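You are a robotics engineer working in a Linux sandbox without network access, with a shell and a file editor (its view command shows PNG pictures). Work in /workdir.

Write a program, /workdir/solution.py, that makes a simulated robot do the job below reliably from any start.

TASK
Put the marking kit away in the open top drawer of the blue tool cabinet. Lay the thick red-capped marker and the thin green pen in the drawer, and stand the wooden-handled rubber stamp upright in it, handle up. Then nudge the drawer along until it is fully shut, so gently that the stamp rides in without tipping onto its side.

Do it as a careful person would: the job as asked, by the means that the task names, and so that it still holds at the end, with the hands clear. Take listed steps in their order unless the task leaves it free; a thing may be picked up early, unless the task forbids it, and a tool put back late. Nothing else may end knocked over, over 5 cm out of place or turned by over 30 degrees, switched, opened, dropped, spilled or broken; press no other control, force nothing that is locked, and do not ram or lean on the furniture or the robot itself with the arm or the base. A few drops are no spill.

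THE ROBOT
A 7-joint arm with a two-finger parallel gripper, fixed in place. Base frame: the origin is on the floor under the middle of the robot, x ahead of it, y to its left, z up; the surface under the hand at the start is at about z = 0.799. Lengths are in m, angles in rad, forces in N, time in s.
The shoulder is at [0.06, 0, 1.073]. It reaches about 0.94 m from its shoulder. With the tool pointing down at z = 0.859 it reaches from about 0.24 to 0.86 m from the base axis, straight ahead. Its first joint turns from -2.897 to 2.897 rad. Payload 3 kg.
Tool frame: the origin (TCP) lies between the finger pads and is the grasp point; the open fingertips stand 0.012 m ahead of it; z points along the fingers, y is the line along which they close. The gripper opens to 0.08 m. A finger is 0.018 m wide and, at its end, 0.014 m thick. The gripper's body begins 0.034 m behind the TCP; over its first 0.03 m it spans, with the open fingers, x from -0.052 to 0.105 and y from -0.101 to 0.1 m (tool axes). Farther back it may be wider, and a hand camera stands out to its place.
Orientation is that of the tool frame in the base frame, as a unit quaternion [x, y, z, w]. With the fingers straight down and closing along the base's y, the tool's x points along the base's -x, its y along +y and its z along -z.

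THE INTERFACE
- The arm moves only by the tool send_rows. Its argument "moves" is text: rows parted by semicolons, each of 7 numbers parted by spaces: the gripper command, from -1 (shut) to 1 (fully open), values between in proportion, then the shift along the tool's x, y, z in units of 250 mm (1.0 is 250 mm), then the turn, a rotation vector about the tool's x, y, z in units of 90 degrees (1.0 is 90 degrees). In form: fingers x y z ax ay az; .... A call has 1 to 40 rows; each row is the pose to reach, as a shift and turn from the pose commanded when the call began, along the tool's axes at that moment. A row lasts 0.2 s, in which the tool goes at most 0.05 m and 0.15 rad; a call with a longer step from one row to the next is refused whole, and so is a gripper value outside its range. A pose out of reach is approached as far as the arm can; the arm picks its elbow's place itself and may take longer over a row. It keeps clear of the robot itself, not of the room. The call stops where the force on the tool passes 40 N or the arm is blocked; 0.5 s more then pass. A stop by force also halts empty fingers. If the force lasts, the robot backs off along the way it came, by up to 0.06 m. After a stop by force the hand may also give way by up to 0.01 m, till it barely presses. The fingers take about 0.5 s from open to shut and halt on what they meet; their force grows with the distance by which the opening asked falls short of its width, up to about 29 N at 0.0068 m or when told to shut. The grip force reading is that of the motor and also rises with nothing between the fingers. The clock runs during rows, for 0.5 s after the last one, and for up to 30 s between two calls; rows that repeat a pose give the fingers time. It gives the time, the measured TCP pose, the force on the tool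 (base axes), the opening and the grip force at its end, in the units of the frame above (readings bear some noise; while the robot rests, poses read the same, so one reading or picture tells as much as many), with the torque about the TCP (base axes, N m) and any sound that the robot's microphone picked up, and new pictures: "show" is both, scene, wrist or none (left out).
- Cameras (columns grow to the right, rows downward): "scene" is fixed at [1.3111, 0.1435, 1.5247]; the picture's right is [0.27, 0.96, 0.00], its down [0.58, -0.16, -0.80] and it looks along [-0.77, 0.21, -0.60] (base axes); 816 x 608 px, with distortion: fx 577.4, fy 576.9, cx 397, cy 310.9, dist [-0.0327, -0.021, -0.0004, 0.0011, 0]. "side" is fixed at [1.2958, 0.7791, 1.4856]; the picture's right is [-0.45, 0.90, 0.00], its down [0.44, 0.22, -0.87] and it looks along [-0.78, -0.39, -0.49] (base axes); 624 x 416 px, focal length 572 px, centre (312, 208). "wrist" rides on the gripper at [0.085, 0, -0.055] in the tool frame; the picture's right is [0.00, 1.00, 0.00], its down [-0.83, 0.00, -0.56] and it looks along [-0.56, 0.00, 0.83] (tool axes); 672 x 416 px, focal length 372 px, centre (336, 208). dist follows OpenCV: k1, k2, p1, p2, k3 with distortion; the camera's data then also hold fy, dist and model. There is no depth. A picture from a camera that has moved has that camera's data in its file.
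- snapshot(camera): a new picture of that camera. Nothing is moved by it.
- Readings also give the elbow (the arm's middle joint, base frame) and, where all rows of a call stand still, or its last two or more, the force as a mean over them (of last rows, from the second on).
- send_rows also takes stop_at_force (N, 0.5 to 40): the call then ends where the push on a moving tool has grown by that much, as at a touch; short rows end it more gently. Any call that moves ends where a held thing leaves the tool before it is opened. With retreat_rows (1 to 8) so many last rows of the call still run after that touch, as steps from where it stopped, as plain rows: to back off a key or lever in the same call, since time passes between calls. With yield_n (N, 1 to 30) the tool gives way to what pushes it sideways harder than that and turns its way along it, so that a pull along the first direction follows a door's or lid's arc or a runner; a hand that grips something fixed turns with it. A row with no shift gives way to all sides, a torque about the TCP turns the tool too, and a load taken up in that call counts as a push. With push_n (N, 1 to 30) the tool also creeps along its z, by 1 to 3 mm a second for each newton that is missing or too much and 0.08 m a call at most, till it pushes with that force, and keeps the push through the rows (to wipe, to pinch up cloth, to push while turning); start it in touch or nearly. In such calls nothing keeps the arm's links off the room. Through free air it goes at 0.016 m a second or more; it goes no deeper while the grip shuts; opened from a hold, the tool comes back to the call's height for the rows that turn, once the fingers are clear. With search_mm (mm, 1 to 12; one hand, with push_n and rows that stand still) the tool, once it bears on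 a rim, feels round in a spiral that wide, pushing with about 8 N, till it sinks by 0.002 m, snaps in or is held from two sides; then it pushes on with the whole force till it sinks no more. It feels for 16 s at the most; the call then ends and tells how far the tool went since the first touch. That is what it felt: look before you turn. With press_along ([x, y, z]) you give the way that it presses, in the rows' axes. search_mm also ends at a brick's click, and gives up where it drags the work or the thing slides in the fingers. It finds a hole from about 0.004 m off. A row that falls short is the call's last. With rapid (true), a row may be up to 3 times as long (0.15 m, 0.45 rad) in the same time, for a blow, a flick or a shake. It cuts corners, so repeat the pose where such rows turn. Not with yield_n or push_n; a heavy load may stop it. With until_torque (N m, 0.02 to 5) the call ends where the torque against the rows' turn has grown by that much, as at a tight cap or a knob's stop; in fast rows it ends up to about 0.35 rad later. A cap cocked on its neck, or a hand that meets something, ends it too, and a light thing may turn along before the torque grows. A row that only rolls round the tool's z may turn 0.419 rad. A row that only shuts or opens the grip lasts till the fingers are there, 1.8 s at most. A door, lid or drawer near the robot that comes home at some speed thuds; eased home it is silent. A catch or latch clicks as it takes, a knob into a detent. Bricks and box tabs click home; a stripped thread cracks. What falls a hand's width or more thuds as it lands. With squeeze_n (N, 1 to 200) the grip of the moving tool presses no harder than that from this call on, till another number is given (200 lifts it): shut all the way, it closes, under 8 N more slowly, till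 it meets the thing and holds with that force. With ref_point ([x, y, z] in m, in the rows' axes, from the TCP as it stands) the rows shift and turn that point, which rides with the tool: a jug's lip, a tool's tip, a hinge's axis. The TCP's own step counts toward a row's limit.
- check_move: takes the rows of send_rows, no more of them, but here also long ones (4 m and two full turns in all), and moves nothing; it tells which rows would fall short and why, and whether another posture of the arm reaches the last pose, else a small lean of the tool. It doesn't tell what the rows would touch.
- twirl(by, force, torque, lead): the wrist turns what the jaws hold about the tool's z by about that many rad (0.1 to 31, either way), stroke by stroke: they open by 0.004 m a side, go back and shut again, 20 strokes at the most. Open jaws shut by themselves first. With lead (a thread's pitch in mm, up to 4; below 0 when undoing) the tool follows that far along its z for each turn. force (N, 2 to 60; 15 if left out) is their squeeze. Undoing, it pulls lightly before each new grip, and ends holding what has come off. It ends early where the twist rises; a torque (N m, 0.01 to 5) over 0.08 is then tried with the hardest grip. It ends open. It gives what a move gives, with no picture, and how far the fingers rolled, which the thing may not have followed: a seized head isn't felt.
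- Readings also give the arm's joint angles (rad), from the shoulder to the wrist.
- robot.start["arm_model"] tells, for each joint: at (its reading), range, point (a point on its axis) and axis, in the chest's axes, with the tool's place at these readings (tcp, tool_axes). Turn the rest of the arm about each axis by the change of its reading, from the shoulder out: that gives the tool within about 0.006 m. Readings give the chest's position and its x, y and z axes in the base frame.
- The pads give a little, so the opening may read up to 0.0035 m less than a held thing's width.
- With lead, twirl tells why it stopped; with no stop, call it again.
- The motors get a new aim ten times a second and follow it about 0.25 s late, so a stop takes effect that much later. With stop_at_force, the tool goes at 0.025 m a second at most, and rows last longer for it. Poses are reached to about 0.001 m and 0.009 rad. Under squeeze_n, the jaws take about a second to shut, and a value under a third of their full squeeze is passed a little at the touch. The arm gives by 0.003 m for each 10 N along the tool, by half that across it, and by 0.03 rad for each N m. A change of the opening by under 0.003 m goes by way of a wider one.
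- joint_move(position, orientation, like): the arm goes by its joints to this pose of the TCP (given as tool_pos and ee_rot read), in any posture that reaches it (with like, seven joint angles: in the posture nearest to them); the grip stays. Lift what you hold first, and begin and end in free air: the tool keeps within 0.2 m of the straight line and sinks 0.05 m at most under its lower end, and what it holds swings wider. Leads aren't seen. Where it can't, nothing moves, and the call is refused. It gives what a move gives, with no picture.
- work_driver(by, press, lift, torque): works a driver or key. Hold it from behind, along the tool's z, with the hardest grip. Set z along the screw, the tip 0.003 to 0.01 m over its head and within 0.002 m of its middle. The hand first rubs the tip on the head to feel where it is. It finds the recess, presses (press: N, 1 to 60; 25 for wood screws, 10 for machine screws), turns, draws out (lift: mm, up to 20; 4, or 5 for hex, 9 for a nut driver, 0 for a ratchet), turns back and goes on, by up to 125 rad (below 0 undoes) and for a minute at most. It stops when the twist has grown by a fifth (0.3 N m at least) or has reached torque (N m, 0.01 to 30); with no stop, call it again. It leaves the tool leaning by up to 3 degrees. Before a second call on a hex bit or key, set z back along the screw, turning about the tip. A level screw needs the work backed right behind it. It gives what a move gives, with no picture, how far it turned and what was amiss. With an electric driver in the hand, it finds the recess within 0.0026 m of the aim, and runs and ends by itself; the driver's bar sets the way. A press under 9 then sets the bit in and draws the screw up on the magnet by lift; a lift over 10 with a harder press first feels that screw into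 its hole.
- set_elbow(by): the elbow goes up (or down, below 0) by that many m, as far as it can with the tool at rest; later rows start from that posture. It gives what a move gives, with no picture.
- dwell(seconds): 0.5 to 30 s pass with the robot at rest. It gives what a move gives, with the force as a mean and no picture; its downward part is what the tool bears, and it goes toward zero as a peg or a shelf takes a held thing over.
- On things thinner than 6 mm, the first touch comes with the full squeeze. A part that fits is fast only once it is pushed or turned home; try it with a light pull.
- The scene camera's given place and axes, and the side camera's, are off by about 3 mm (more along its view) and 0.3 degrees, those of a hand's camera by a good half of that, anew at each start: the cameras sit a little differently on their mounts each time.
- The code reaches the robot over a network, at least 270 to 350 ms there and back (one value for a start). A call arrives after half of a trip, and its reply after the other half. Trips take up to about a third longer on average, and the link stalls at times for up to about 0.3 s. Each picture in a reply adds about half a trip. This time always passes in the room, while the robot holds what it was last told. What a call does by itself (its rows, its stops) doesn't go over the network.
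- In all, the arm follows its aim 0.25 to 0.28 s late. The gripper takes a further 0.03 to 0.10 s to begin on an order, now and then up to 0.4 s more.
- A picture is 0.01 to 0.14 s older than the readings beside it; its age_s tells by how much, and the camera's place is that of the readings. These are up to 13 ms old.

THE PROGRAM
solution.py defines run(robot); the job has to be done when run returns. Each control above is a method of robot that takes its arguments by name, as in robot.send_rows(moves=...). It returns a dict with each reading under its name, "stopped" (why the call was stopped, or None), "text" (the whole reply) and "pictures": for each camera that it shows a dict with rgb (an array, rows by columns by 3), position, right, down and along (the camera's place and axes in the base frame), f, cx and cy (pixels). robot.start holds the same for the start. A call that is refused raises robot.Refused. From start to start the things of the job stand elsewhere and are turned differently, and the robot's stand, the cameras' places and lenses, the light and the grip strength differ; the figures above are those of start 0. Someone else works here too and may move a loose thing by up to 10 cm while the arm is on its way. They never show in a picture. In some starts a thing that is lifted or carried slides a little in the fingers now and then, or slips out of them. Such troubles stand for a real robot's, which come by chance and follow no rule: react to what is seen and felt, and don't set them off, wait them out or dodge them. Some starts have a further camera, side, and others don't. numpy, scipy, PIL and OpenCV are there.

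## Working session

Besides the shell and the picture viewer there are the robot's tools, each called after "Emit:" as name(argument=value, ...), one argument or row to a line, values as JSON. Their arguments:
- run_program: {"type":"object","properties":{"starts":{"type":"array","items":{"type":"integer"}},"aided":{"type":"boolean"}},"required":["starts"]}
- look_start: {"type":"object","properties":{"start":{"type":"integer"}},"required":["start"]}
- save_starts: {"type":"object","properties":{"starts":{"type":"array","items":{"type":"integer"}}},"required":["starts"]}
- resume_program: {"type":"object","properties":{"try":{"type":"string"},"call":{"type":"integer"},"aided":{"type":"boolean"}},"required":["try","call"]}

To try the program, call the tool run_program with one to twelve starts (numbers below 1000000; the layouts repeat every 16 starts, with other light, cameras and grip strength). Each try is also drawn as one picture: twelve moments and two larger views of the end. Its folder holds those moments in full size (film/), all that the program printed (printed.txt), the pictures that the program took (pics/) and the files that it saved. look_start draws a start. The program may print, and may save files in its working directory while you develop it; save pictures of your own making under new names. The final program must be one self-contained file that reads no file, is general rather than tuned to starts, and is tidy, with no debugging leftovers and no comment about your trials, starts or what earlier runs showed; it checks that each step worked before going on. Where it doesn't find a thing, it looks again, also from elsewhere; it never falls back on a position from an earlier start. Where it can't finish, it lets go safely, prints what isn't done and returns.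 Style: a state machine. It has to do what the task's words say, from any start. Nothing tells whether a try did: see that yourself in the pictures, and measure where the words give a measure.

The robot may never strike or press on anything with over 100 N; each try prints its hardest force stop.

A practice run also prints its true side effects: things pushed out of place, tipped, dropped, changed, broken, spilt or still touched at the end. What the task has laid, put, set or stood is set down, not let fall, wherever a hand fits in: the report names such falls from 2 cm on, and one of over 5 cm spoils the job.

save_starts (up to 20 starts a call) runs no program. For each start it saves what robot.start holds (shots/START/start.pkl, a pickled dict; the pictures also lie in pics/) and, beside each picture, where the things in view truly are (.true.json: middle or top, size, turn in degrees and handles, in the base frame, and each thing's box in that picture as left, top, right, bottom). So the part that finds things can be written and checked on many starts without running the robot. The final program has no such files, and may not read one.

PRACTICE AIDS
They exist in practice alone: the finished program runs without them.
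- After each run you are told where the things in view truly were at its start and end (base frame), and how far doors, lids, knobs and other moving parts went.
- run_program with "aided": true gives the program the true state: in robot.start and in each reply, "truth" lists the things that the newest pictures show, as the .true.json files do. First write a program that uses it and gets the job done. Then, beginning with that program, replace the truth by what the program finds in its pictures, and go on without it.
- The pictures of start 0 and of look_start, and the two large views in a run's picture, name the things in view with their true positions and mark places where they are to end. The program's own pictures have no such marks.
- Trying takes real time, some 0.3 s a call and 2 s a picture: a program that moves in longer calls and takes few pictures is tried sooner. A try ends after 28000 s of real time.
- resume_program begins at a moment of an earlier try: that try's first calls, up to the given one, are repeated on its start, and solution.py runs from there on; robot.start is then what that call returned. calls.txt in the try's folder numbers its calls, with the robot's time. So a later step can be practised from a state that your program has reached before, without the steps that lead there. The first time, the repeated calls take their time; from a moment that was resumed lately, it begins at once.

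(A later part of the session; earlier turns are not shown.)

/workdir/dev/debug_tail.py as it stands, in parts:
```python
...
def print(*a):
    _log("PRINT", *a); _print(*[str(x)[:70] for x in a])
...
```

```bash
cd /workdir && cat runs/023_start612009/printed.txt; ls runs/023_start612009; cut -c1-220 runs/023_start612009/calls.txt | sed -n 1,175p
```

```text
grip: the move was stopped in row 5: the held thing left the tool; the commanded pose is now the measured one
carry: the pen is no longer in the fingers
carry: the pen is no longer in the fingers
grip: the fingers did not close on the pen
grip: the move was stopped in row 5: the force on the tool passed its limit at 45 N (the readings are from after the stop); the commanded pose is now the measured one
carry: the pen is no longer in the fingers
there is no way to grip the pen
carry: the move was stopped in row 31: the held thing left the tool; the commanded pose is now the measured one
carry: the move was stopped in row 10: the held thing left the tool; the commanded pose is now the measured one
carry: the move was stopped in row 26: the held thing left the tool; the commanded pose is now the measured one
carry: the move was stopped in row 28: the held thing left the tool; the commanded pose is now the measured one
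set_down: the stamp is no longer in the fingers
Not done: the pen is not put away; the drawer is not shut.
calls.txt
film
film.png
pics
printed.txt
solution.py
1 7.2 s send_rows
2 12.9 s send_rows
3 14.2 s send_rows
4 14.6 s snapshot
5 22.0 s send_rows
6 22.4 s snapshot
7 23.5 s snapshot
8 25.5 s send_rows
9 27.2 s send_rows
10 29.3 s send_rows
11 29.6 s snapshot
12 30.5 s snapshot
13 33.8 s send_rows
14 34.2 s snapshot
15 37.6 s send_rows
16 40.5 s send_rows
17 42.5 s send_rows
18 45.5 s send_rows
19 51.2 s send_rows
20 55.7 s send_rows
21 61.6 s send_rows
22 64.0 s send_rows
23 66.2 s send_rows
24 68.3 s send_rows
25 70.0 s send_rows
26 70.4 s snapshot
27 73.9 s send_rows
28 78.6 s send_rows
29 79.0 s snapshot
30 79.8 s snapshot
31 83.2 s send_rows
32 85.3 s send_rows
33 85.7 s snapshot
34 86.6 s snapshot
35 90.3 s send_rows
36 90.7 s snapshot
37 94.9 s send_rows
38 97.0 s send_rows
39 99.7 s send_rows
40 102.0 s send_rows
41 104.3 s send_rows
42 106.4 s send_rows
43 108.1 s send_rows
44 108.5 s snapshot
45 109.3 s snapshot
46 110.5 s snapshot
47 113.1 s send_rows
48 113.5 s snapshot
49 114.4 s snapshot
50 117.3 s send_rows
51 119.2 s send_rows
52 121.2 s send_rows
53 121.6 s snapshot
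54 122.5 s snapshot
55 126.2 s send_rows
56 126.6 s snapshot
57 130.3 s send_rows
58 132.4 s send_rows
59 134.8 s send_rows
60 137.5 s send_rows
61 139.8 s send_rows
62 141.9 s send_rows
63 143.8 s send_rows
64 144.2 s snapshot
65 145.0 s snapshot
66 146.2 s snapshot
67 154.4 s send_rows
68 159.9 s send_rows
69 161.2 s send_rows
70 161.6 s snapshot
71 162.3 s snapshot
72 166.2 s send_rows
73 168.3 s send_rows
74 168.7 s snapshot
75 169.4 s snapshot
76 173.0 s send_rows
77 173.4 s snapshot
78 177.2 s send_rows
79 194.4 s send_rows
80 196.8 s send_rows
81 199.2 s send_rows
82 201.5 s send_rows
83 203.7 s send_rows
84 205.5 s send_rows
85 205.9 s snapshot
86 206.6 s snapshot
87 207.7 s snapshot
88 211.8 s send_rows
89 212.2 s snapshot
90 212.9 s snapshot
91 215.8 s send_rows
92 217.7 s send_rows
93 219.8 s send_rows
94 220.2 s snapshot
95 221.0 s snapshot
96 224.6 s send_rows
97 225.0 s snapshot
98 229.0 s send_rows
99 250.8 s send_rows
100 253.1 s send_rows
101 255.4 s send_rows
102 257.5 s send_rows
103 259.2 s send_rows
104 259.6 s snapshot
105 260.3 s snapshot
106 261.5 s snapshot
107 265.1 s send_rows
108 265.5 s snapshot
109 266.2 s snapshot
110 269.1 s send_rows
111 270.8 s send_rows
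112 272.9 s send_rows
113 273.2 s snapshot
114 274.0 s snapshot
115 277.9 s send_rows
116 278.2 s snapshot
117 280.0 s send_rows
118 292.2 s send_rows
119 294.1 s send_rows
120 296.1 s send_rows
121 298.4 s send_rows
122 300.5 s send_rows
123 302.2 s send_rows
124 302.6 s snapshot
125 303.3 s snapshot
126 304.4 s snapshot
127 307.1 s send_rows
128 307.6 s snapshot
129 308.3 s snapshot
130 311.3 s send_rows
131 313.4 s send_rows
132 313.7 s snapshot
133 314.6 s snapshot
134 318.2 s send_rows
135 318.6 s snapshot
136 322.3 s send_rows
137 339.4 s send_rows
138 341.9 s send_rows
139 344.1 s send_rows
140 346.4 s send_rows
141 348.5 s send_rows
142 350.4 s send_rows
143 350.7 s snapshot
144 351.4 s snapshot
145 352.5 s snapshot
146 365.0 s send_rows
147 365.4 s snapshot
148 366.0 s snapshot
149 367.1 s snapshot
150 378.6 s send_rows
151 379.0 s snapshot
152 379.7 s snapshot
153 380.8 s snapshot
154 396.0 s send_rows
155 396.3 s snapshot
156 397.2 s snapshot
157 399.4 s send_rows
158 400.7 s send_rows
159 402.8 s send_rows
160 403.1 s snapshot
161 404.1 s snapshot
162 407.5 s send_rows
163 407.9 s snapshot
164 411.4 s send_rows
165 415.4 s send_rows
166 417.3 s send_rows
167 419.5 s send_rows
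168 427.1 s send_rows
169 434.1 s send_rows
170 436.0 s send_rows
171 438.3 s send_rows
172 440.1 s send_rows
173 441.7 s send_rows
174 442.1 s snapshot
175 442.8 s snapshot
```

```bash
cd /workdir && cat dev/sheet.py; python3 dev/sheet.py 23 612009 wrist 6 24; ls runs/023_start612009/pics | grep png | tr '\n' ' '
```

```text
import sys,glob,cv2,numpy as np
# usage: sheet.py RUN START cam a b [scale cols]
d=glob.glob(f'/workdir/runs/{int(sys.argv[1]):03d}_start{sys.argv[2]}')[0]
cam=sys.argv[3]; a,b=int(sys.argv[4]),int(sys.argv[5]); sc=float(sys.argv[6]) if len(sys.argv)>6 else 0.5
cols=int(sys.argv[7]) if len(sys.argv)>7 else 4
ims=[]
for f in sorted(glob.glob(f'{d}/pics/*_{cam}.png'))[a:b]:
    im=cv2.resize(cv2.imread(f),None,fx=sc,fy=sc,interpolation=cv2.INTER_AREA); cv2.putText(im,f.split('/')[-1][:3],(4,16),0,0.55,(0,255,255),1); ims.append(im)
while len(ims)%cols: ims.append(ims[0]*0)
cv2.imwrite('/workdir/dev/o.jpg',np.vstack([np.hstack(ims[k:k+cols]) for k in range(0,len(ims),cols)]),[1,90])
000_scene.png 000_side.png 000_wrist.png 006_wrist.png 009_wrist.png 010_scene.png 015_wrist.png 016_scene.png 018_wrist.png 035_wrist.png 039_wrist.png 040_scene.png 044_wrist.png 045_scene.png 047_wrist.png 058_wrist.png 059_scene.png 060_side.png 062_wrist.png 063_scene.png 068_wrist.png 069_scene.png 071_wrist.png 081_wrist.png 082_scene.png 083_side.png 088_wrist.png 089_scene.png 092_wrist.png 093_scene.png 095_wrist.png 105_wrist.png 106_scene.png 107_side.png 109_wrist.png 110_scene.png 114_wrist.png 115_scene.png 117_wrist.png 125_wrist.png 126_scene.png 127_side.png 129_wrist.png 130_scene.png 134_wrist.png 135_scene.png 137_wrist.png 146_wrist.png 147_scene.png 148_side.png 150_wrist.png 151_scene.png 154_wrist.png 155_scene.png 157_wrist.png 166_wrist.png 167_scene.png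 168_side.png 170_wrist.png 171_scene.png 172_side.png 174_wrist.png 175_scene.png 176_side.png 178_wrist.png 179_scene.png 183_wrist.png 184_scene.png 186_wrist.png 198_wrist.png 199_scene.png 200_side.png 203_wrist.png 204_scene.png 205_side.png 210_wrist.png 211_scene.png 216_wrist.png 217_scene.png 219_wrist.png 234_wrist.png 236_wrist.png 237_scene.png 241_wrist.png 242_scene.png 244_wrist.png 257_wrist.png 261_wrist.png 262_scene.png 267_wrist.png 268_scene.png 270_wrist.png 280_wrist.png 281_scene.png 282_side.png 287_wrist.png 288_scene.png 292_wrist.png 293_scene.png 295_wrist.png 310_wrist.png 315_wrist.png 316_scene.png 319_wrist.png 320_scene.png 322_wrist.png 332_wrist.png 333_scene.png 334_side.png 338_wrist.png 339_scene.png 340_side.png 344_wrist.png 345_scene.png 348_wrist.png 349_scene.png 351_wrist.png 363_wrist.png 368_wrist.png 369_scene.png 373_wrist.png 374_scene.png 376_wrist.png 386_wrist.png 387_scene.png 388_side.png 391_wrist.png 392_scene.png 396_wrist.png 397_scene.png 399_wrist.png 405_wrist.png 411_wrist.png 412_scene.png 413_side.png 415_wrist.png 416_scene.png 420_wrist.png 421_scene.png 423_wrist.png 428_wrist.png 434_wrist.png 
```

View /workdir/dev/o.jpg

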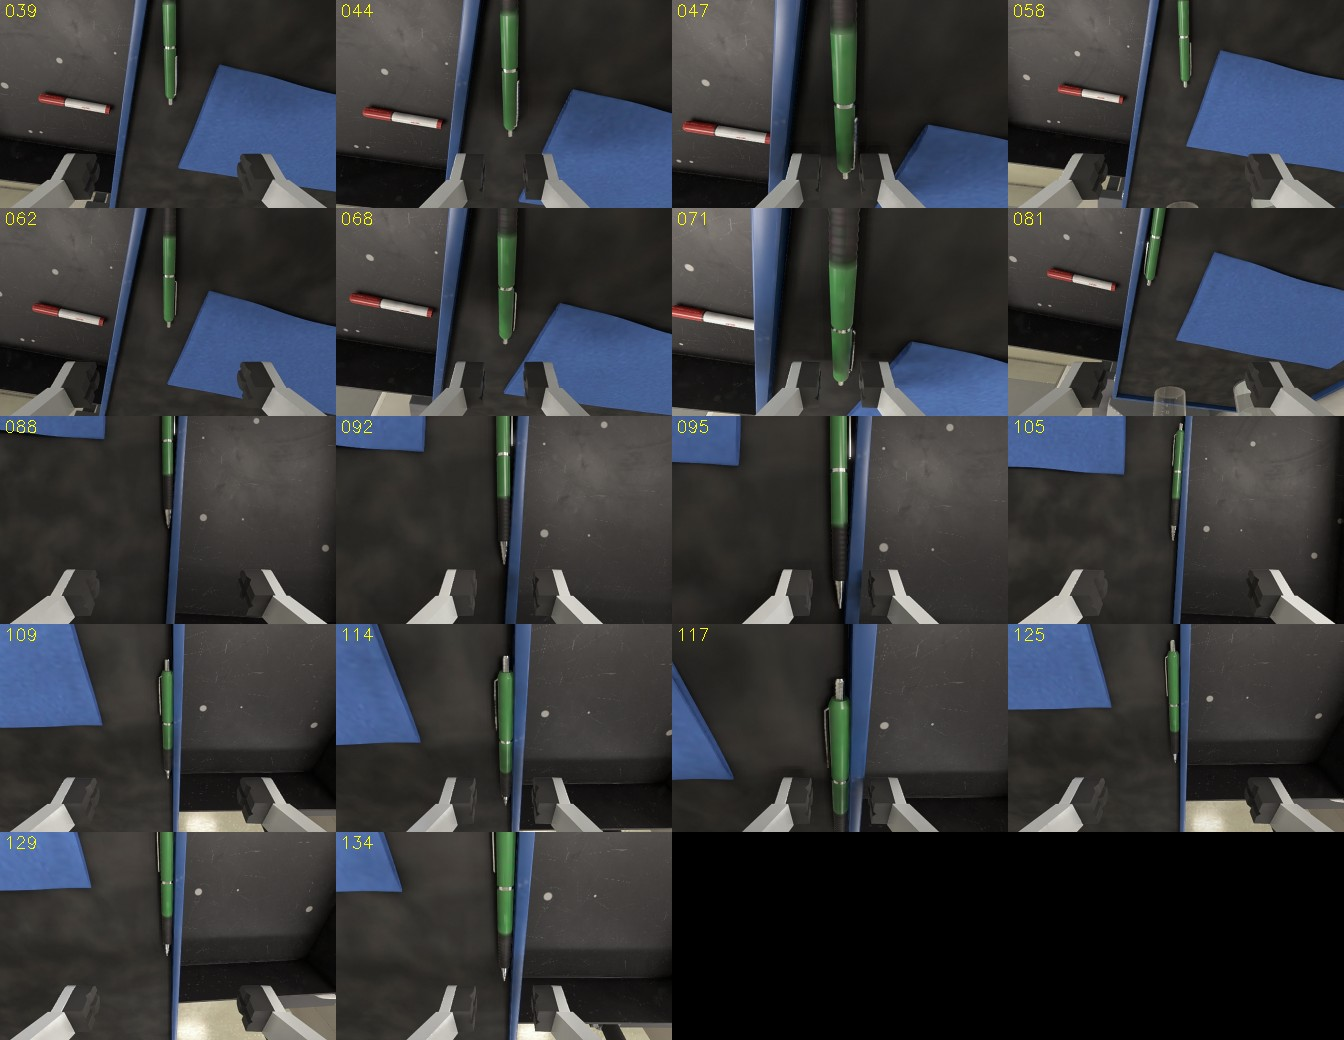

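```bash
cd /workdir && cat src/b_vision.py
```

```text
# --------------------------------------------------------------------------- pictures

def ramp(value, low, high):
    return np.clip((value - low) / (high - low), 0, 1).astype(np.float32)


def colour_classes(rgb):
    """How much each pixel belongs to each colour, from 0 to 1, after a white balance."""
    image = cv2.GaussianBlur(rgb.astype(np.float32), (0, 0), 0.6)
    few = image[::4, ::4].reshape(-1, 3)
    grey = few[(np.ptp(few, axis=1) < 0.27 * few.max(1)) & (few.max(1) > 15)]
    if len(grey) > 50:
        cast = grey[grey.sum(1) <= np.percentile(grey.sum(1), 40)].mean(0)
        image *= cast.mean() / cast
    red, green, blue = cv2.split(image)
    value = np.maximum(np.maximum(red, green), blue)
    lowest = np.minimum(np.minimum(red, green), blue)
    warmth = (red - blue) / (red + 10)
    hue = (green - blue) / np.maximum(red - blue, 1)
    blueness = ramp((blue - red) / (blue + 12), 0.10, 0.24)
    wood = ramp(warmth, 0.18, 0.30) * ramp(hue, 0.22, 0.32) * ramp(hue, 0.80, 0.68)
    white = ramp(lowest, 80, 125) * ramp((value - lowest) / (value + 10), 0.28, 0.18)
    narrow, broad = (cv2.morphologyEx(lowest, cv2.MORPH_TOPHAT, np.ones((size, size))) for size in (41, 121))
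    return {
        "blue": blueness,
        "dark": ramp(value, 110, 75) * (1 - blueness),
        "red": ramp((red - green) / (red + 10), 0.22, 0.38) * ramp(hue, 0.30, 0.20),
        "wood": wood,
        "label": np.maximum(wood, ramp(lowest, 45, 80) * (1 - blueness)),
        "metal": ramp(narrow, 14, 40) * ramp((value - lowest) / (value + 10), 0.40, 0.25),
        "green": ramp((green - np.maximum(red, blue)) / (green + 10), 0.05, 0.15),
        "white": white,
        "barrel": white * ramp(broad, 25, 55),
    }


class View:
    """One picture with its camera, and which of its pixels count."""

    def __init__(self, picture):
        axes = np.column_stack([picture[name] for name in ("right", "down", "along")])
        self.camera = Frame(np.array(picture["position"], float), axes)
        self.focal = np.array([picture["f"], picture.get("fy", picture["f"])])
        self.centre = np.array([picture["cx"], picture["cy"]])
        self.lens = np.array(picture.get("dist", np.zeros(5)), float)
        self.size = np.array(picture["rgb"].shape[1::-1])
        self.clear = np.ones(picture["rgb"].shape[:2], np.float32)
        self.colour = colour_classes(picture["rgb"])

    def limited_to(self, mask):
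        view = copy.copy(self)
        view.clear = self.clear * mask
        view.colour = {name: share * mask for name, share in self.colour.items()}
        return view

    def without(self, solids):
        """The picture less what some convex solids hide."""
        mask = np.ones_like(self.clear)
        for pixels, depth in map(self.project, solids):
            if depth.min() > 0.01:
                cv2.fillConvexPoly(mask, cv2.convexHull(pixels.astype(np.int32)), 0)
        return self.limited_to(mask)

    def project(self, points):
        local = self.camera.inward(points)
        depth = local[..., 2]
        x, y = np.moveaxis(local[..., :2] / np.maximum(depth, 1e-3)[..., None], -1, 0)
        if self.lens.any():
            k1, k2, p1, p2, k3 = self.lens
            r2 = np.minimum(x * x + y * y, 1.2)
            gain = 1 + r2 * (k1 + r2 * (k2 + r2 * k3))
            x, y = (x * gain + 2 * p1 * x * y + p2 * (r2 + 2 * x * x),
                    y * gain + 2 * p2 * x * y + p1 * (r2 + 2 * y * y))
        return np.clip(np.stack([x, y], -1) * self.focal + self.centre, -2e4, 2e4), depth

    def meet(self, pixels, height):
        """Where the rays of pixels meet a level plane."""
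        flat = cv2.undistortPoints(((pixels - self.centre) / self.focal).reshape(-1, 1, 2), np.eye(3), self.lens)
        rays = np.insert(flat.reshape(pixels.shape), 2, 1.0, axis=-1) @ self.camera.axes.T
        return self.camera.place + rays * (height - self.camera.place[2]) / np.minimum(rays[..., 2:], -1e-3)

    def sample(self, image, points):
        """Values of an image at a list or a table of points; 0 outside the picture."""
        pixels, depth = self.project(points)
        pixels[depth < 0.01] = -10
        table = pixels.astype(np.float32).reshape(len(pixels), -1, 2)
        return cv2.remap(image, table, None, cv2.INTER_LINEAR).reshape(depth.shape)


# --------------------------------------------------------------------------- the cabinet
# Its frame: the origin is on the floor under the middle of its front, x to the right, y to the back.

HALF_WIDTH, DEPTH, TOP_Z = 0.34, 0.46, 0.96
RIM_WIDTH, RIM_Z, LINTEL_Z = 0.008, 0.97, 0.934
DRAWER_HALF_WIDTH, DRAWER_LENGTH, DRAWER_Z, DRAWER_SIDE_Z, DRAWER_TRAVEL = 0.30, 0.42, 0.799, 0.90, 0.375
PANEL_THICKNESS, PANEL_Z = 0.02, 0.932
HANDLE_DEPTH, HANDLE_Z, HANDLE_LIP_Z = 0.035, 0.929, 0.914


class Cabinet:
    """Where the cabinet stands and how far its top drawer is open."""

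    SIDES = (((0, -1), 0.0, (-0.32, 0.32)), ((0, 1), DEPTH, (-0.32, 0.32)),
             ((-1, 0), HALF_WIDTH, (0.02, 0.44)), ((1, 0), HALF_WIDTH, (0.02, 0.44)))

    def __init__(self, x, y, yaw):
        self.stand = np.array([x, y, yaw])
        self.opening = None
        self.marks = np.zeros((0, 6))
        self.cloth = np.zeros((0, 3))

    @property
    def frame(self):
        return Frame(np.array([*self.stand[:2], 0.0]), yawed(self.stand[2]))

    @classmethod
    def find(cls, views):
        """Search for a dark top in a blue rim with a dark drawer before it. None if there is none."""
        cell, reach, half = 0.01, 1.9, 56
        ticks = np.arange(-reach, reach, cell / 2) + cell / 4
        plane = np.stack([*np.meshgrid(ticks, ticks), np.full((len(ticks),) * 2, RIM_Z - 0.004)], -1)
        blue, dark = (cv2.resize(sum(view.sample(view.colour[name] - 0.3 * view.clear, plane) for view in views),
                                 None, fx=0.5, fy=0.5, interpolation=cv2.INTER_AREA) for name in ("blue", "dark"))
        offsets = np.arange(-half, half + 1) * cell
        patch = np.stack([*np.meshgrid(offsets, offsets), np.zeros((len(offsets),) * 2)], -1)
        guesses = []
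        for yaw in np.radians(np.arange(0, 360, 2.5)):
            x, y, _ = np.moveaxis(patch @ yawed(yaw), -1, 0)
            outside = np.maximum(np.abs(x) - HALF_WIDTH, np.abs(y) - DEPTH / 2)
            rim = np.abs(outside + RIM_WIDTH / 2) < 0.007
            mat = (outside < -0.025) & (outside > -0.06)
            drawer = (np.abs(x) < 0.15) & (np.abs(y + DEPTH / 2 + 0.13) < 0.07)
            behind = (np.abs(x) < 0.15) & (np.abs(y - DEPTH / 2 - 0.13) < 0.07)
            rim, mat, drawer, behind = (np.float32(part / part.sum()) for part in (rim, mat, drawer, behind))
            match = (cv2.matchTemplate(blue, rim - mat, cv2.TM_CCORR)
                     + cv2.matchTemplate(dark, 0.6 * mat + 0.3 * (drawer - behind), cv2.TM_CCORR))
            _, value, _, where = cv2.minMaxLoc(match)
            middle = (np.array(where) + half + 0.5) * cell - reach
            guesses.append((value, *(middle - yawed(yaw)[:2, 1] * DEPTH / 2), yaw))
        cabinet = cls(*max(guesses)[1:])
        for span in (0.04, 0.03):
            cabinet.marks = np.zeros((0, 6))
            for view in views:
                cabinet.add_marks(view, span)
            cabinet.settle()
        sides_seen = np.unique(cabinet.marks[cabinet.fitting(), 2:4], axis=0, return_counts=True)[1]
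        return cabinet if (sides_seen >= 8).sum() >= 3 else None

    def add_marks(self, view, span=0.035):
        """Note points on the edges of the blue rim: x, y, the side's normal, its offset, the error."""
        frame, step, width = self.frame, 0.0005, 8
        eye = frame.inward(view.camera.place)
        shifts = np.arange(-span, span, step)
        for normal, outer, extent in self.SIDES:
            normal = np.array([*normal, 0.0])
            line = np.outer(np.arange(*extent, 0.02), np.abs(np.cross(normal, UP)))
            from_within = eye @ normal < outer - RIM_WIDTH
            edges = [(outer - RIM_WIDTH, TOP_Z if from_within else RIM_Z, 1)]
            if from_within:
                edges.append((outer, RIM_Z, -1))
            for offset, height, sign in edges:
                points = frame.outward(line[:, None] + np.outer(offset + shifts, normal) + height * UP)
                total = np.cumsum(view.sample(view.colour["blue"], points), axis=1)
                rise = sign * (total[:, 2 * width:] - 2 * total[:, width:-width] + total[:, :-2 * width]) / width
                good = (rise.max(1) > 0.45) & (view.sample(view.clear, points).min(1) > 0.99)
                found = points[np.arange(len(line)), rise.argmax(1) + width][good]
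                error = 0.0015 + 0.013 * np.linalg.norm(found - view.camera.place, axis=1) ** 2
                side = np.tile([*normal[:2], offset], (len(found), 1))
                self.marks = np.vstack([self.marks, np.column_stack([found[:, :2], side, error])])

    def misfits(self):
        local = (self.marks[:, :2] - self.stand[:2]) @ self.frame.axes[:2, :2]
        return local, dot(local, self.marks[:, 2:4]) - self.marks[:, 4]

    def fitting(self):
        return np.abs(self.misfits()[1]) < self.marks[:, 5]

    def settle(self):
        """Robust least squares over all marks so far."""
        normal, error = self.marks[:, 2:4], self.marks[:, 5]
        for strictness in (0, 0, 0.5, 1, 1, 2, 2, 2):
            local, misfit = self.misfits()
            slope = np.column_stack([normal, local[:, 0] * normal[:, 1] - local[:, 1] * normal[:, 0]])
            weight = 1 / (error ** 2 + (strictness * misfit) ** 2)
            change = np.linalg.solve((slope.T * weight) @ slope + 100 * np.eye(3), (slope.T * weight) @ misfit)
            self.stand += [*(self.frame.axes[:2, :2] @ change[:2]), change[2]]

    def add_cloth(self, view):
        """Note the points of the top that the blue cloth covers."""
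        points = self.frame.outward(grid(np.arange(-0.31, 0.31, 0.005), np.arange(0.03, DEPTH - 0.03, 0.005), [TOP_Z]))
        unseen = self.cloth[view.sample(view.clear, self.cloth) < 0.99] if len(self.cloth) else self.cloth
        self.cloth = np.vstack([unseen, points[view.sample(view.colour["blue"], points) > 0.8]])

    def drawer_opening(self, view):
        """How far the drawer is out, by the line where its bright handle meets blue. None if unseen."""
        step = 0.001
        ys = np.arange(-DRAWER_TRAVEL - 0.06, 0.04, step)
        xs = np.arange(-0.26, 0.261, 0.02)
        points = self.frame.outward(grid(xs, ys, [HANDLE_Z + 0.001]).reshape(len(xs), len(ys), 3))
        blue, bright = (np.cumsum(view.sample(view.colour[name], points), axis=1) for name in ("blue", "white"))
        at = np.arange(25, len(ys) - 8)
        edge = (blue[:, at + 7] - 2 * blue[:, at] + blue[:, at - 7]) / 7
        handle = (bright[:, at - 3] - bright[:, at - 25]) / 22
        evidence = (np.maximum(edge, 0) * handle).sum(0)
        return -ys[at[evidence.argmax()]] if evidence.max() > 2.5 else None

    def surfaces(self):
        """The level areas where a thing may lie, as flat boxes in the cabinet's frame."""
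        return {"top": ((-HALF_WIDTH, HALF_WIDTH), (0, DEPTH), (TOP_Z, TOP_Z)),
                "drawer": ((-DRAWER_HALF_WIDTH, DRAWER_HALF_WIDTH),
                           (PANEL_THICKNESS - self.opening, DRAWER_LENGTH - self.opening), (DRAWER_Z, DRAWER_Z))}

    def in_sight(self, eyes, points):
        """Whether the walls round the drawer leave the lines from the eyes to the points free."""
        eyes, points = self.frame.inward(eyes), self.frame.inward(points)

        def crossing(height):
            share = np.maximum(height - points[..., 2], 0) / np.maximum(eyes[..., 2] - points[..., 2], 1e-3)
            return points + share[..., None] * (eyes - points)

        return (points[..., 2] > PANEL_Z) | ((crossing(RIM_Z)[..., 1] < 0) & (crossing(LINTEL_Z)[..., 1] < 0)
                                             & (crossing(PANEL_Z)[..., 1] > PANEL_THICKNESS - self.opening)
                                             & (np.abs(crossing(DRAWER_SIDE_Z)[..., 0]) < DRAWER_HALF_WIDTH))

    def surface_views(self, view):
        """For each surface, the picture without what stands between it and the camera."""
        pixels = np.stack(np.meshgrid(*(np.arange(1.5, size, 4) for size in view.size)), -1)
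        low, high = np.transpose(self.surfaces()["drawer"])
        inside = np.clip(self.frame.inward(view.meet(pixels, DRAWER_Z + 0.01)), low + 0.01, high + [-0.01, 0, 0.01])
        free = self.in_sight(view.camera.place, self.frame.outward(inside)).astype(np.float32)
        mask = cv2.resize(free, tuple(view.size), interpolation=cv2.INTER_NEAREST)
        return {"top": view, "drawer": view.limited_to(mask)}


# --------------------------------------------------------------------------- the things

def turned_part(axis, *profile):
    """Vertices of a convex body of revolution about the x (0) or z (2) axis, from (position, radius) pairs."""
    angles = np.linspace(0, 2 * np.pi, 12, endpoint=False)
    points = np.array([[at, r * np.cos(a), r * np.sin(a)] for at, r in profile for a in angles])
    return np.roll(points, axis, axis=1)


class Hold(NamedTuple):
    point: tuple
    along: tuple        # the fingers close across this direction
    width: float
    aligns: bool = True     # whether the closing fingers turn a thing that lies askew into line with them


class Rest(NamedTuple):
    """A way of resting on a level surface."""
    axes: np.ndarray
    height: float       # of the origin
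    holds: tuple        # where the thing can then be gripped; a fallen one is stood up by the first
    righted: int = 0    # the rest in which it is let go when it is put away from this one

    @property
    def lasts(self):
        return bool(self.holds)


@dataclass(frozen=True, eq=False)
class Shape:
    name: str
    parts: tuple        # (colour, vertices of a convex part); the first has the colour that is searched for
    boxes: tuple        # what has to be kept clear of
    anchor: tuple       # the middle of what has the first colour
    rests: tuple        # the first is the wanted one
    stands: bool = False

    def skin(self):
        return np.vstack([skin(box, 0.012) for box in self.boxes])


def rod_rests(height, width, places):
    return (Rest(np.eye(3), height, tuple(Hold((x, 0, 0), (1, 0, 0), width) for x in places)),)


MARKER = Shape(
    "marker",
    parts=(("red", turned_part(0, (0.021, 0.009), (0.064, 0.009), (0.0675, 0.007))),
           ("barrel", turned_part(0, (-0.061, 0.0085), (0.019, 0.0085))),
           ("red", turned_part(0, (-0.0675, 0.0075), (-0.062, 0.008)))),
    boxes=(((-0.0675, 0.0675), (-0.009, 0.009), (-0.009, 0.009)),),
    anchor=(0.044, 0, 0),
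    rests=rod_rests(0.009, 0.017, (0.003, -0.01, -0.022, -0.034, -0.046, 0.033, 0.045)))
PEN = Shape(
    "pen",
    parts=(("green", turned_part(0, (-0.063, 0.0048), (0.021, 0.0048))),
           ("metal", turned_part(0, (0.054, 0.0038), (0.069, 0.001))),
           ("metal", turned_part(0, (-0.071, 0.002), (-0.065, 0.002)))),
    boxes=(((-0.071, 0.071), (-0.005, 0.005), (-0.005, 0.005)),),
    anchor=(-0.021, 0, 0),
    rests=rod_rests(0.005, 0.01, (0, 0.01, 0.022, 0.034, 0.042, -0.012, -0.024, -0.036, -0.048)))
KNOB, STEM = Hold((0, 0, 0), (0, 0, 1), 0.026, aligns=False), Hold((0, 0, -0.025), (0, 0, 1), 0.016)
STAMP = Shape(
    "stamp",
    parts=(("wood", corners(((-0.0305, 0.0305), (-0.0148, 0.0148), (-0.06, -0.0464)))),
           ("wood", turned_part(2, (-0.0464, 0.008), (-0.016, 0.007))),
           ("wood", turned_part(2, (-0.016, 0.007), (0, 0.013), (0.005, 0.013), (0.016, 0.009))),
           ("red", corners(((-0.0286, 0.0286), (-0.0125, 0.0125), (-0.064, -0.0603)))),
           *(("label", corners(((-0.023, 0.023), (side, side), (-0.058, -0.0484)))) for side in (0.0149, -0.0149))),
    boxes=(((-0.031, 0.031), (-0.015, 0.015), (-0.064, -0.046)), ((-0.009, 0.009), (-0.009, 0.009), (-0.046, -0.012)),
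           ((-0.013, 0.013), (-0.013, 0.013), (-0.012, 0.015))),
    anchor=(0, 0, -0.033),
    rests=(Rest(np.eye(3), 0.064, (KNOB._replace(along=(1, 0, 0)),)),
           Rest(turn(np.radians([93, 0, 0])), 0.0135,
                (KNOB, STEM, Hold((0, 0, -0.054), (0, 0, 1), 0.061),
                 *(Hold((x, 0, -0.055), (1, 0, 0), 0.018) for x in (0.023, -0.023)))),
           Rest(turn(np.radians([0, 113, 0])), 0.0135,
                (KNOB, STEM, Hold((-0.016, 0, -0.054), (0, 0, 1), 0.03)), righted=3),
           Rest(turn(np.radians([0, 28, 0])), 0.07, ())),       # on an end of its sole, from where it rocks upright
    stands=True)
KIT = (MARKER, PEN, STAMP)
NEAR = 0.7      # a sighting from farther away is only a hint


class Sighting(NamedTuple):
    frame: Frame
    surface: str
    rest: int
    distance: float     # of the camera that saw it


def apart(shape, first, second):
    """How far two sightings of a thing differ."""
    return np.linalg.norm(first.frame.outward(shape.anchor) - second.frame.outward(shape.anchor))


class Match(NamedTuple):
    score: float        # grows with every pixel that has the expected colour
    quality: float      # the share of the visible pixels that have it
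    visible: float      # the share of the thing that is in view


def match(view, shape, frame):
    """Draw the shape at that pose and compare it with the picture."""
    points = frame.outward(np.vstack([points for _, points in shape.parts]))
    pixels, depth = view.project(points)
    low = np.maximum(np.floor(pixels.min(0)), -view.size // 2).astype(int)
    high = np.minimum(np.ceil(pixels.max(0)) + 1, 3 * view.size // 2).astype(int)
    first, last = np.maximum(low, 0), np.minimum(high, view.size)
    if depth.min() < 0.005 or (last <= first).any():
        return Match(0.0, 0.0, 0.0)
    ends = np.cumsum([len(points) for _, points in shape.parts])[:-1]
    outlines = [cv2.convexHull(part) for part in np.split(np.round((pixels - low) * 16).astype(np.int32), ends)]
    drawing = np.zeros((high - low)[::-1], np.uint8)
    for index in np.argsort([-np.linalg.norm(part.mean(0) - view.camera.place) for part in np.split(points, ends)]):
        cv2.fillConvexPoly(drawing, outlines[index], int(index) + 1, shift=4)
    window = np.s_[first[1]:last[1], first[0]:last[0]]
    labels = drawing[first[1] - low[1]:last[1] - low[1], first[0] - low[0]:last[0] - low[0]]
    hits = sum(view.colour[colour][window][labels == index + 1].sum() for index, (colour, _) in enumerate(shape.parts))
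    area = view.clear[window][labels > 0].sum()
    return Match(hits - 0.4 * area, hits / (area + 1), area / (np.count_nonzero(drawing) + 1))


def fit_resting(view, shape, rest, anchor_place, headings):
    """Fit place and heading of a thing that rests in a known way, from a guess for its anchor."""
    tipped = shape.rests[rest].axes

    def posed(heading, along=0.0, across=0.0):
        level = yawed(heading)
        return Frame(anchor_place + level @ ([along, across, 0] - tipped @ shape.anchor), level @ tipped)

    def score(guess):
        return match(view, shape, posed(*guess)).score

    best = (headings[0], 0, 0)
    for halvings in (1, 3):
        heading, *shift = best
        starts = [(other, *(yawed(heading - other)[:2, :2] @ shift)) for other in (heading, *headings)]
        best, _ = climb(score, max(starts, key=score), (0.12, 0.008, 0.004), halvings)
    return posed(*best)


class Fit(NamedTuple):
    score: float
    quality: float
    seen: Sighting


def fresh_fits(view, shape, cabinet, surface):
    """Fit the thing to every patch of its colour on that surface."""
    area = cabinet.surfaces()[surface]

    def is_on_surface(point):
        return box_distance([area], [*cabinet.frame.inward(point)[:2], area[2][0]])[0] < 0.01

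    mask = (view.colour[shape.parts[0][0]] > 0.5).astype(np.uint8)
    if not mask.any():
        return
    behind = view.meet(np.argwhere(mask)[:, ::-1], area[2][0])
    mask[mask > 0] = box_distance([area], cabinet.frame.inward(behind)) < 0.002
    mask = cv2.morphologyEx(mask, cv2.MORPH_CLOSE, np.ones((7, 7)))
    count, labels, stats, middles = cv2.connectedComponentsWithStats(mask)
    cut_off = set(labels[cv2.erode(view.clear, np.ones((7, 7)), borderValue=0) == 0])
    blobs = [index for index in range(1, count) if stats[index, cv2.CC_STAT_AREA] >= 12]
    half_turn = np.radians(np.arange(0, 180, 10))
    rests = [(index, rest.axes, rest.height) for index, rest in enumerate(shape.rests) if rest.lasts]
    for blob, (rest, tipped, height) in itertools.product(blobs, rests):
        anchor = view.meet(middles[blob], area[2][0] + height + (tipped @ shape.anchor)[2])
        distance = np.linalg.norm(anchor - view.camera.place)
        size = stats[blob, cv2.CC_STAT_AREA] * (distance / view.focal[0]) ** 2
        # A part of the upright stamp can look like a fallen one, so that takes a whole and good view.
        fallen = rest > 0
        if size < 1.2e-4 or not is_on_surface(anchor) or (fallen and blob in cut_off):
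            continue
        for headings in (half_turn, half_turn + np.pi)[:1 if shape.stands and not fallen else 2]:
            frame = fit_resting(view, shape, rest, anchor, headings)
            found = match(view, shape, frame)
            doubtful = fallen or found.visible < 0.9 or (shape.stands and distance < NEAR)
            if (found.quality > (0.77 if doubtful else 0.6) and found.visible > (0.95 if fallen else 0.55)
                    and is_on_surface(frame.place)):
                seen = Sighting(frame, surface, rest, distance)
                yield Fit(found.score * (0.95 if fallen else 1.0), found.quality, seen)


def follow_up_fits(view, shape, known):
    """Fit the thing where it was, if it shows there. A partial view only confirms the old sighting."""
    level = known.frame.axes @ shape.rests[known.rest].axes.T
    anchor = known.frame.outward(shape.anchor)
    frame = fit_resting(view, shape, known.rest, anchor, [np.arctan2(level[1, 0], level[0, 0])])
    found = match(view, shape, frame)
    seen = known._replace(frame=frame, distance=np.linalg.norm(anchor - view.camera.place))
    if found.quality > 0.7 and found.visible > 0.3 and apart(shape, seen, known) < 0.012:
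        whole = found.visible > 0.85
        yield Fit(found.score * (1.04 if whole else 1.15), found.quality, seen if whole else known)


def is_gone(views, shape, known):
    """Whether the picture shows the thing's old place, and that it isn't there."""
    found = match(views[known.surface], shape, known.frame)
    return found.visible > 0.5 and found.quality < 0.3


def find_thing(views, shape, cabinet, known=None):
    """The best sighting of a thing in a picture, given as the views of the surfaces. None if it isn't seen well."""
    fits = [fit for surface, view in views.items() for fit in fresh_fits(view, shape, cabinet, surface)]
    if known:
        if not is_gone(views, shape, known):
            fits = [fit for fit in fits if fit.quality > 0.82]
        fits += follow_up_fits(views[known.surface], shape, known)
    return max(fits, key=lambda fit: fit.score).seen if fits else None


def find_things(view, cabinet, known):
    """Yields each thing, its sighting or None, and the views it was looked for in.

    The stamp comes first and is then left out, as its red sole could pass for the marker's cap."""
    views = cabinet.surface_views(view)
    for shape in (STAMP, MARKER, PEN):
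        seen = find_thing(views, shape, cabinet, known.get(shape))
        yield shape, seen, views
        if seen and shape is STAMP:
            views = {surface: part.without(solids(seen.frame, shape.boxes)) for surface, part in views.items()}


def fit_held(view, shape, tool, expected):
    """How the stamp hangs between the fingers, in the tool frame. None unless it is clearly not as expected."""
    def posed(pitch, roll, spin, x, z):
        return Frame(expected.place + [x, 0, z], turn([roll, pitch, 0]) @ expected.axes @ yawed(spin))

    def score(guess):
        return match(view, shape, tool.carrying(posed(*guess))).score

    fits = [climb(score, (pitch, 0, 0, 0, 0), (0.08, 0.06, 0.15, 0.004, 0.003), 2) for pitch in (0, -0.4, 0.4)]
    frame = posed(*max(fits, key=lambda fit: fit[1])[0])
    found, before = (match(view, shape, tool.carrying(pose)) for pose in (frame, expected))
    return frame if found.quality > max(0.78, before.quality + 0.08) and found.visible > 0.3 else None
```

```bash
cd /workdir && cat build.sh; cat dev/debug_tail.py; ls dev; cat dev/tail_end.py | head -80
```

```text
# sh build.sh [extra dev files...]
cd /workdir && cat src/a_head.py src/b_vision.py src/c_plan.py src/d_job.py "$@" > solution.py && python3 -m py_compile solution.py


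# ---- DEV ONLY
import time as _time
_dbg = open("debug.txt", "w")
def _log(*a):
    _dbg.write(" ".join(str(x) for x in a) + "\n"); _dbg.flush()
_print = print
def print(*a):
    _log("PRINT", *a); _print(*[str(x)[:70] for x in a])
_N = {'marker': 'marker pen', 'pen': 'pen', 'stamp': 'rubber stamp'}
_truth = {}
_calls = [0]
def _wrap_robot(robot):
    class R:
        start = robot.start; Refused = robot.Refused
        def __getattr__(self, name):
            f = getattr(robot, name)
            def g(**k):
                r = f(**k); _calls[0] += 1
                if name == 'snapshot':
                    _truth.clear()
                for t in r.get('truth') or []:
                    _truth[t['name']] = t
                if name != 'snapshot':
                    o = {a: b for a, b in k.items() if a != 'moves'}
                    heard = [l for l in r['text'].split('\n') if l.startswith('heard')]
                    _log("   send", f"#{_calls[0]}", r["t"], k.get('moves', '').count(';') + 1 if name == 'send_rows' else name, r["tool_pos"], r["ft_force"], r["grip_width"], r["gripper_force"], r["joint angles"], o, r["stopped"], *heard)
                return r
            return g
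    return R()
def _patch_state(name):
    f = getattr(Job, name)
    def g(self):
        t = _time.process_time()
        _log(name[3:].upper(), f"#{_calls[0]}", self.sought.name if name == 'do_search' else (self.move.shape.name + '>' + self.move.destination.surface + str(self.move.destination.rest) if self.move and name in ('do_approach', 'do_grip', 'do_carry', 'do_set_down') else ''))
        if name == 'do_grip':
            _log("   grip", np.round(self.move.grip.stance, 3), round(self.move.grip.opening, 3), np.round(self.move.grip.held.frame.place, 3))
        try:
            return f(self)
        finally:
            if _time.process_time() - t > 4: _log("   cpu", name, round(_time.process_time() - t, 1))
    setattr(Job, name, g)
for _n in [n for n in dir(Job) if n.startswith('do_')]:
    _patch_state(_n)
_look = Job.look
def _look2(self, cameras=()):
    view, shown = _look(self, cameras)
    for shape in KIT:
        seen = self.things.get(shape)
        if seen is None:
            _log("   sees", shape.name, "NONE"); continue
        t = _truth.get(_N[shape.name]); err = ''
        if t:
            c = seen.frame.outward([0, 0, -0.025] if shape.stands else [0, 0, 0])
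            err = f"err {np.linalg.norm((c - t['centre'])[:2]) * 1000:.0f}mm tilt {t.get('tilt')}"
        _log("   sees", shape.name, shape in shown, seen.surface, seen.rest, np.round(seen.frame.place, 4), round(np.degrees(np.arctan2(seen.frame.axes[1, 0], seen.frame.axes[0, 0]))), round(seen.distance, 2), np.round(match(view, shape, seen.frame)[1:], 2), err)
    _log("   cabinet", np.round(self.cabinet.stand, 4), self.cabinet.drawer_opening(view), len(self.cabinet.cloth))
    return view, shown
Job.look = _look2
_fit_held = fit_held
def fit_held(view, shape, tool, expected):
    r = _fit_held(view, shape, tool, expected)
    _log("   held fit", None if r is None else (np.round(r.place - expected.place, 4), np.round(Rotation.from_matrix(r.axes @ expected.axes.T).as_rotvec(), 2), np.round(match(view, shape, tool.carrying(r))[1:], 2)), np.round(match(view, shape, tool.carrying(expected))[1:], 2))
    return r
_opening = Cabinet.drawer_opening
_confirm = Job.do_confirm
def _confirm2(self):
    felt = self.cabinet.opening
    def op(c, v):
        r = _opening(c, v); _log("   confirm felt", round(felt, 4), "seen", r); return r
    Cabinet.drawer_opening = op
    try: return _confirm(self)
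    finally: Cabinet.drawer_opening = _opening
Job.do_confirm = _confirm2
def run(robot):
    Job(_wrap_robot(robot)).run()
caberr.py
debug_tail.py
lib.py
lib2.py
log.py
m_scene_0.jpg
m_scene_1.jpg
m_scene_2.jpg
m_scene_3.jpg
m_side.jpg
m_side_0.jpg
m_side_1.jpg
m_side_2.jpg
m_side_3.jpg
m_wrist.jpg
m_wrist_0.jpg
m_wrist_1.jpg
m_wrist_2.jpg
m_wrist_3.jpg
marks.py
marks2.py
mc.py
mc_a.txt
mc_b.txt
mc_fallen.txt
mc_fallen2.txt
mc_fallentop.txt
mc_new.py
moves.py
o.jpg
o.png
ortho.py
ortho2.py
sect.py
sheet.py
t_crop.py
t_crop2.py
t_draw.py
t_fk.py
t_mc1.py
t_model.py
t_plan.py
t_stamp.py
t_vision.py
tail_aside.py
tail_block.py
tail_drop.py
tail_end.py
tail_fail.py
tail_leave.py
tail_noside.py
tail_peek.py
tail_under.py


# ---- DEV ONLY: lay the stamp on the end of its block once, to practise standing it up
object.__setattr__(STAMP, "rests", STAMP.rests + (Rest(turn(np.radians([0, 85, 0])), 0.036, ()),))
_dest = Job.destinations
def _dest2(self, room, shape):
    if shape is STAMP and self.tries[STAMP] == 0:
        rng = np.random.default_rng(int(abs(self.arm.robot.start["tool_pos"][0]) * 1e4))
        d = in_drawer(room, shape, 4)
        yield d._replace(costs=rng.uniform(0, 6, len(d.costs)))
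    yield from _dest(self, room, shape)
Job.destinations = _dest2
```

```bash
cd /workdir && python3 -c "
import cv2,numpy as np
d='runs/023_start612009/pics/'
ims=[cv2.imread(d+n) for n in ('047_wrist.png','071_wrist.png')]
sc=cv2.imread(d+'045_scene.png'); 
top=np.hstack(ims)
c=cv2.resize(sc[100:308,200:536],None,fx=2,fy=2)
c2=cv2.resize(cv2.imread(d+'069_scene.png')[100:308,200:536],None,fx=2,fy=2)
cv2.imwrite('dev/o.jpg',np.vstack([top,np.hstack([c,c2])]))
"; cat runs/023_start612009/pics/047_wrist.json | head -c 900
```

```text
{"position": [0.3011, 0.5071, 1.0368], "right": [-0.2284, 0.9736, -0.0021], "down": [0.8071, 0.1906, 0.5587], "along": [0.5444, 0.1259, -0.8294], "f": 371.9, "cx": 336.0, "cy": 208.0, "age_s": 0.046}
```

View /workdir/dev/o.jpg

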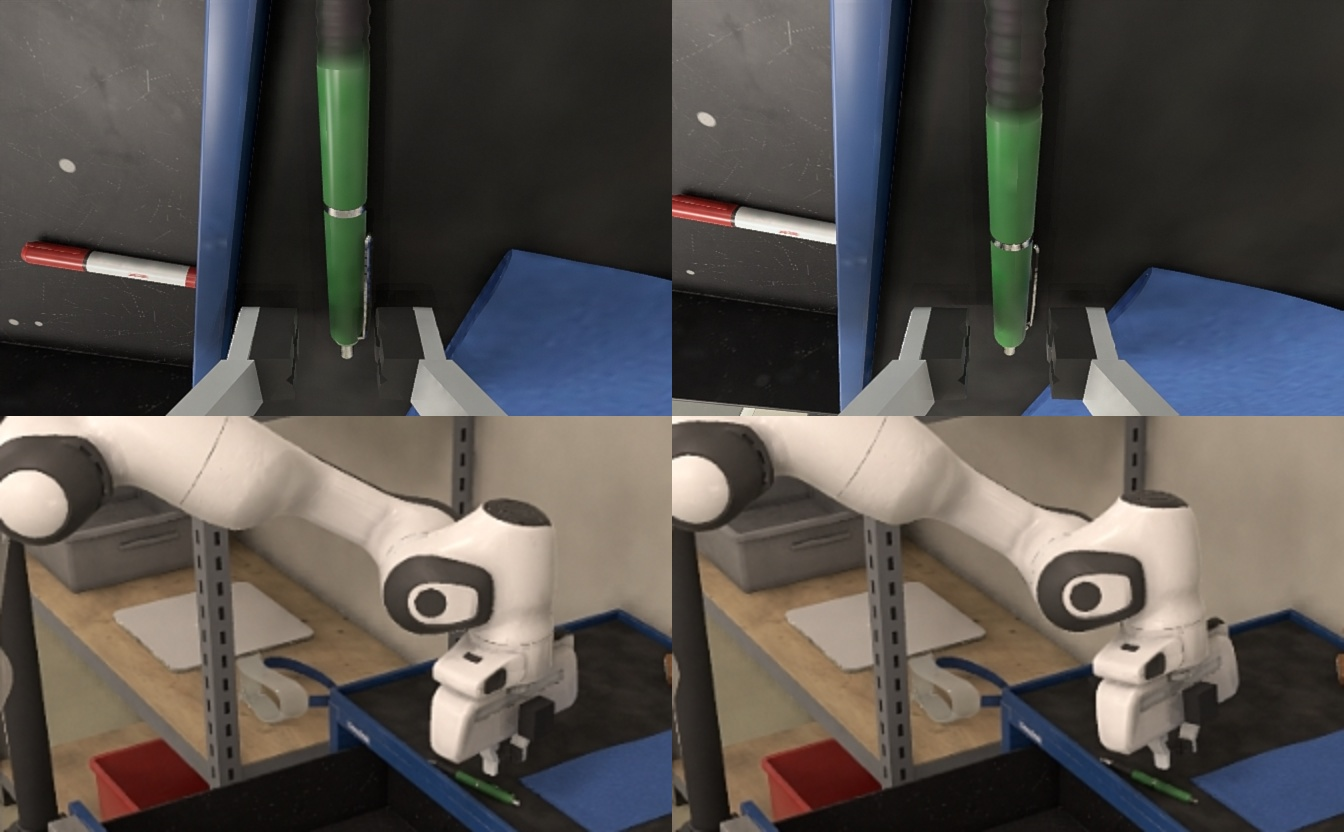

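```bash
cd /workdir && python3 - <<'E'
import glob,re,collections
rows=[]
for f in sorted(glob.glob('runs/*/debug.txt')):
    L=open(f).read().split('\n')
    for i,l in enumerate(L):
        if l.startswith('GRIP') and ' pen>' in l and i+1<len(L) and L[i+1].startswith('   grip'):
            m=re.findall(r'\[([^\]]*)\]',L[i+1])
            if len(m)<2: continue
            st=[float(x) for x in m[0].split()]; pl=[float(x) for x in m[1].split()]
            # outcome
            out='?';w=None;k=0
            for j in range(i+2,len(L)):
                if L[j].startswith('   send'):
                    k+=1
                    mm=re.search(r'\] (0\.\d+) ([\d.]+) \[',L[j])
                    if mm and float(mm.group(2))>15 and w is None: w=float(mm.group(1))
                if L[j].startswith('PRINT'): out=L[j][6:75]; break
                if L[j].startswith('CHOOSE'): out='ok'; break
            rows.append((round(abs(pl[0]),2),f[5:22],round(st[4],2),round(st[5],2),w,out))
c=collections.Counter((r[0],r[5]=='ok') for r in rows); print(sorted(c.items()))
for r in sorted(rows):
    if r[0]>0.025 or r[5]!='ok': print(r)
E
```

```text
[((0.0, False), 20), ((0.0, True), 74), ((0.01, False), 1), ((0.02, False), 9), ((0.02, True), 15), ((0.03, False), 2), ((0.03, True), 3), ((0.04, False), 3), ((0.04, True), 10), ((0.05, False), 3), ((0.05, True), 8)]Traceback (most recent call last):
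  File "<stdin>", line 21, in <module>
TypeError: '<' not supported between instances of 'float' and 'NoneType'
```

```bash
cd /workdir && python3 - <<'E'
import glob,re,collections
rows=[]
for f in sorted(glob.glob('runs/*/debug.txt')):
    L=open(f).read().split('\n')
    for i,l in enumerate(L):
        if l.startswith('GRIP') and ' pen>' in l and i+1<len(L) and L[i+1].startswith('   grip'):
            m=re.findall(r'\[([^\]]*)\]',L[i+1])
            if len(m)<2: continue
            st=[float(x) for x in m[0].split()]; pl=[float(x) for x in m[1].split()]
            out='?';w=0;k=0;state='GRIP'
            for j in range(i+2,len(L)):
                if L[j].startswith('   send'):
                    mm=re.search(r'\] (0\.\d+) ([\d.]+) \[',L[j])
                    if mm and float(mm.group(2))>15 and not w: w=float(mm.group(1))
                if L[j].startswith('PRINT'): out=L[j][6:60]; break
                if L[j].startswith('CHOOSE'): out='ok'; break
            rows.append((round(abs(pl[0]),2),f[5:22].split('/')[0],round(st[4],2),round(st[5],2),w,out))
for r in sorted(rows):
    if 'not where' in r[5]: continue
    if r[0]>0.025 or r[5]!='ok': print(*r)
E
```

```text
0.0 007_start17 -0.0 0.0 0.0087 grip: the move was stopped in row 5: the held thing le
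0.0 007_start18 -0.0 0.0 0.0091 carry: the move was stopped in row 11: the held thing 
0.0 007_start22 -0.0 -0.29 0.0089 carry: the move was stopped in row 10: the held thing 
0.0 007_start26 -0.0 0.0 0.0088 carry: the move was stopped in row 14: the held thing 
0.0 007_start26 -0.0 0.0 0.0089 carry: the move was stopped in row 8: the held thing l
0.0 012_start202 -0.0 0.0 0.0089 carry: the move was stopped in row 9: the held thing l
0.0 013_start212 -0.0 0.0 0.0088 carry: the move was stopped in row 22: the held thing 
0.0 013_start220 -0.0 0.0 0.009 carry: the move was stopped in row 20: the held thing 
0.0 015_start208 -0.0 0.0 0.0088 carry: the move was stopped in row 14: the held thing 
0.0 018_start3014 -0.0 -0.29 0.0086 carry: the move was stopped in row 19: the held thing 
0.0 021_start41012 -0.0 0.0 0.0086 carry: the move was stopped in row 22: the held thing 
0.01 007_start22 -0.0 -0.14 0.0089 carry: the move was stopped in row 18: the held thing 
0.02 010_start101 -0.0 -0.29 0.0086 carry: the move was stopped in row 11: the held thing 
0.02 010_start101 -0.0 -0.14 0.0085 carry: the move was stopped in row 25: the held thing 
0.02 015_start201 -0.0 0.14 0.0107 carry: the move was stopped in row 10: the held thing 
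0.02 017_start70005 -0.0 -0.29 0.0091 carry: the move was stopped in row 12: the held thing 
0.02 019_start11 -0.0 0.0 0 grip: the fingers did not close on the pen
0.02 021_start41013 -0.0 -0.29 0.0091 carry: the move was stopped in row 22: the held thing 
0.03 007_start26 -0.0 0.14 0.0091 ok
0.03 015_start201 0.07 0.73 0.0171 carry: the pen is no longer in the fingers
0.03 017_start900011 -0.0 0.58 0.0118 carry: the move was stopped in row 6: the held thing l
0.03 021_start41012 -0.0 0.0 0.0089 ok
0.03 022_start15 -0.0 -0.29 0.0111 ok
0.04 005_start2 -0.0 0.0 0 ok
0.04 012_start210 -0.0 0.0 0 ok
0.04 013_start217 -0.0 0.73 0.0112 ok
0.04 015_start208 -0.0 -0.14 0 ok
0.04 016_start217 -0.0 0.73 0.0111 ok
0.04 017_start5010 -0.0 0.0 0.0087 ok
0.04 017_start900011 -0.0 0.0 0.0109 carry: the move was stopped in row 10: the held thing 
0.04 018_start3010 -0.0 0.0 0 ok
0.04 018_start3017 -0.0 0.0 0.0109 ok
0.04 019_start2 -0.0 0.0 0 ok
0.04 021_start41010 -0.0 0.0 0.0085 ok
0.05 005_start9 -0.0 0.0 0.0108 ok
0.05 007_start25 -0.0 0.0 0.0108 carry: the pen is no longer in the fingers
0.05 007_start25 -0.0 0.0 0.011 ok
0.05 012_start201 -0.0 0.0 0.0107 ok
0.05 016_start201 -0.0 0.0 0.0108 ok
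0.05 017_start5008 -0.0 0.0 0.0113 ok
0.05 017_start900009 -0.0 0.0 0.0109 ok
0.05 019_start11 -0.0 -0.14 0.0111 ok
0.05 019_start9 -0.0 0.0 0.0109 ok
```

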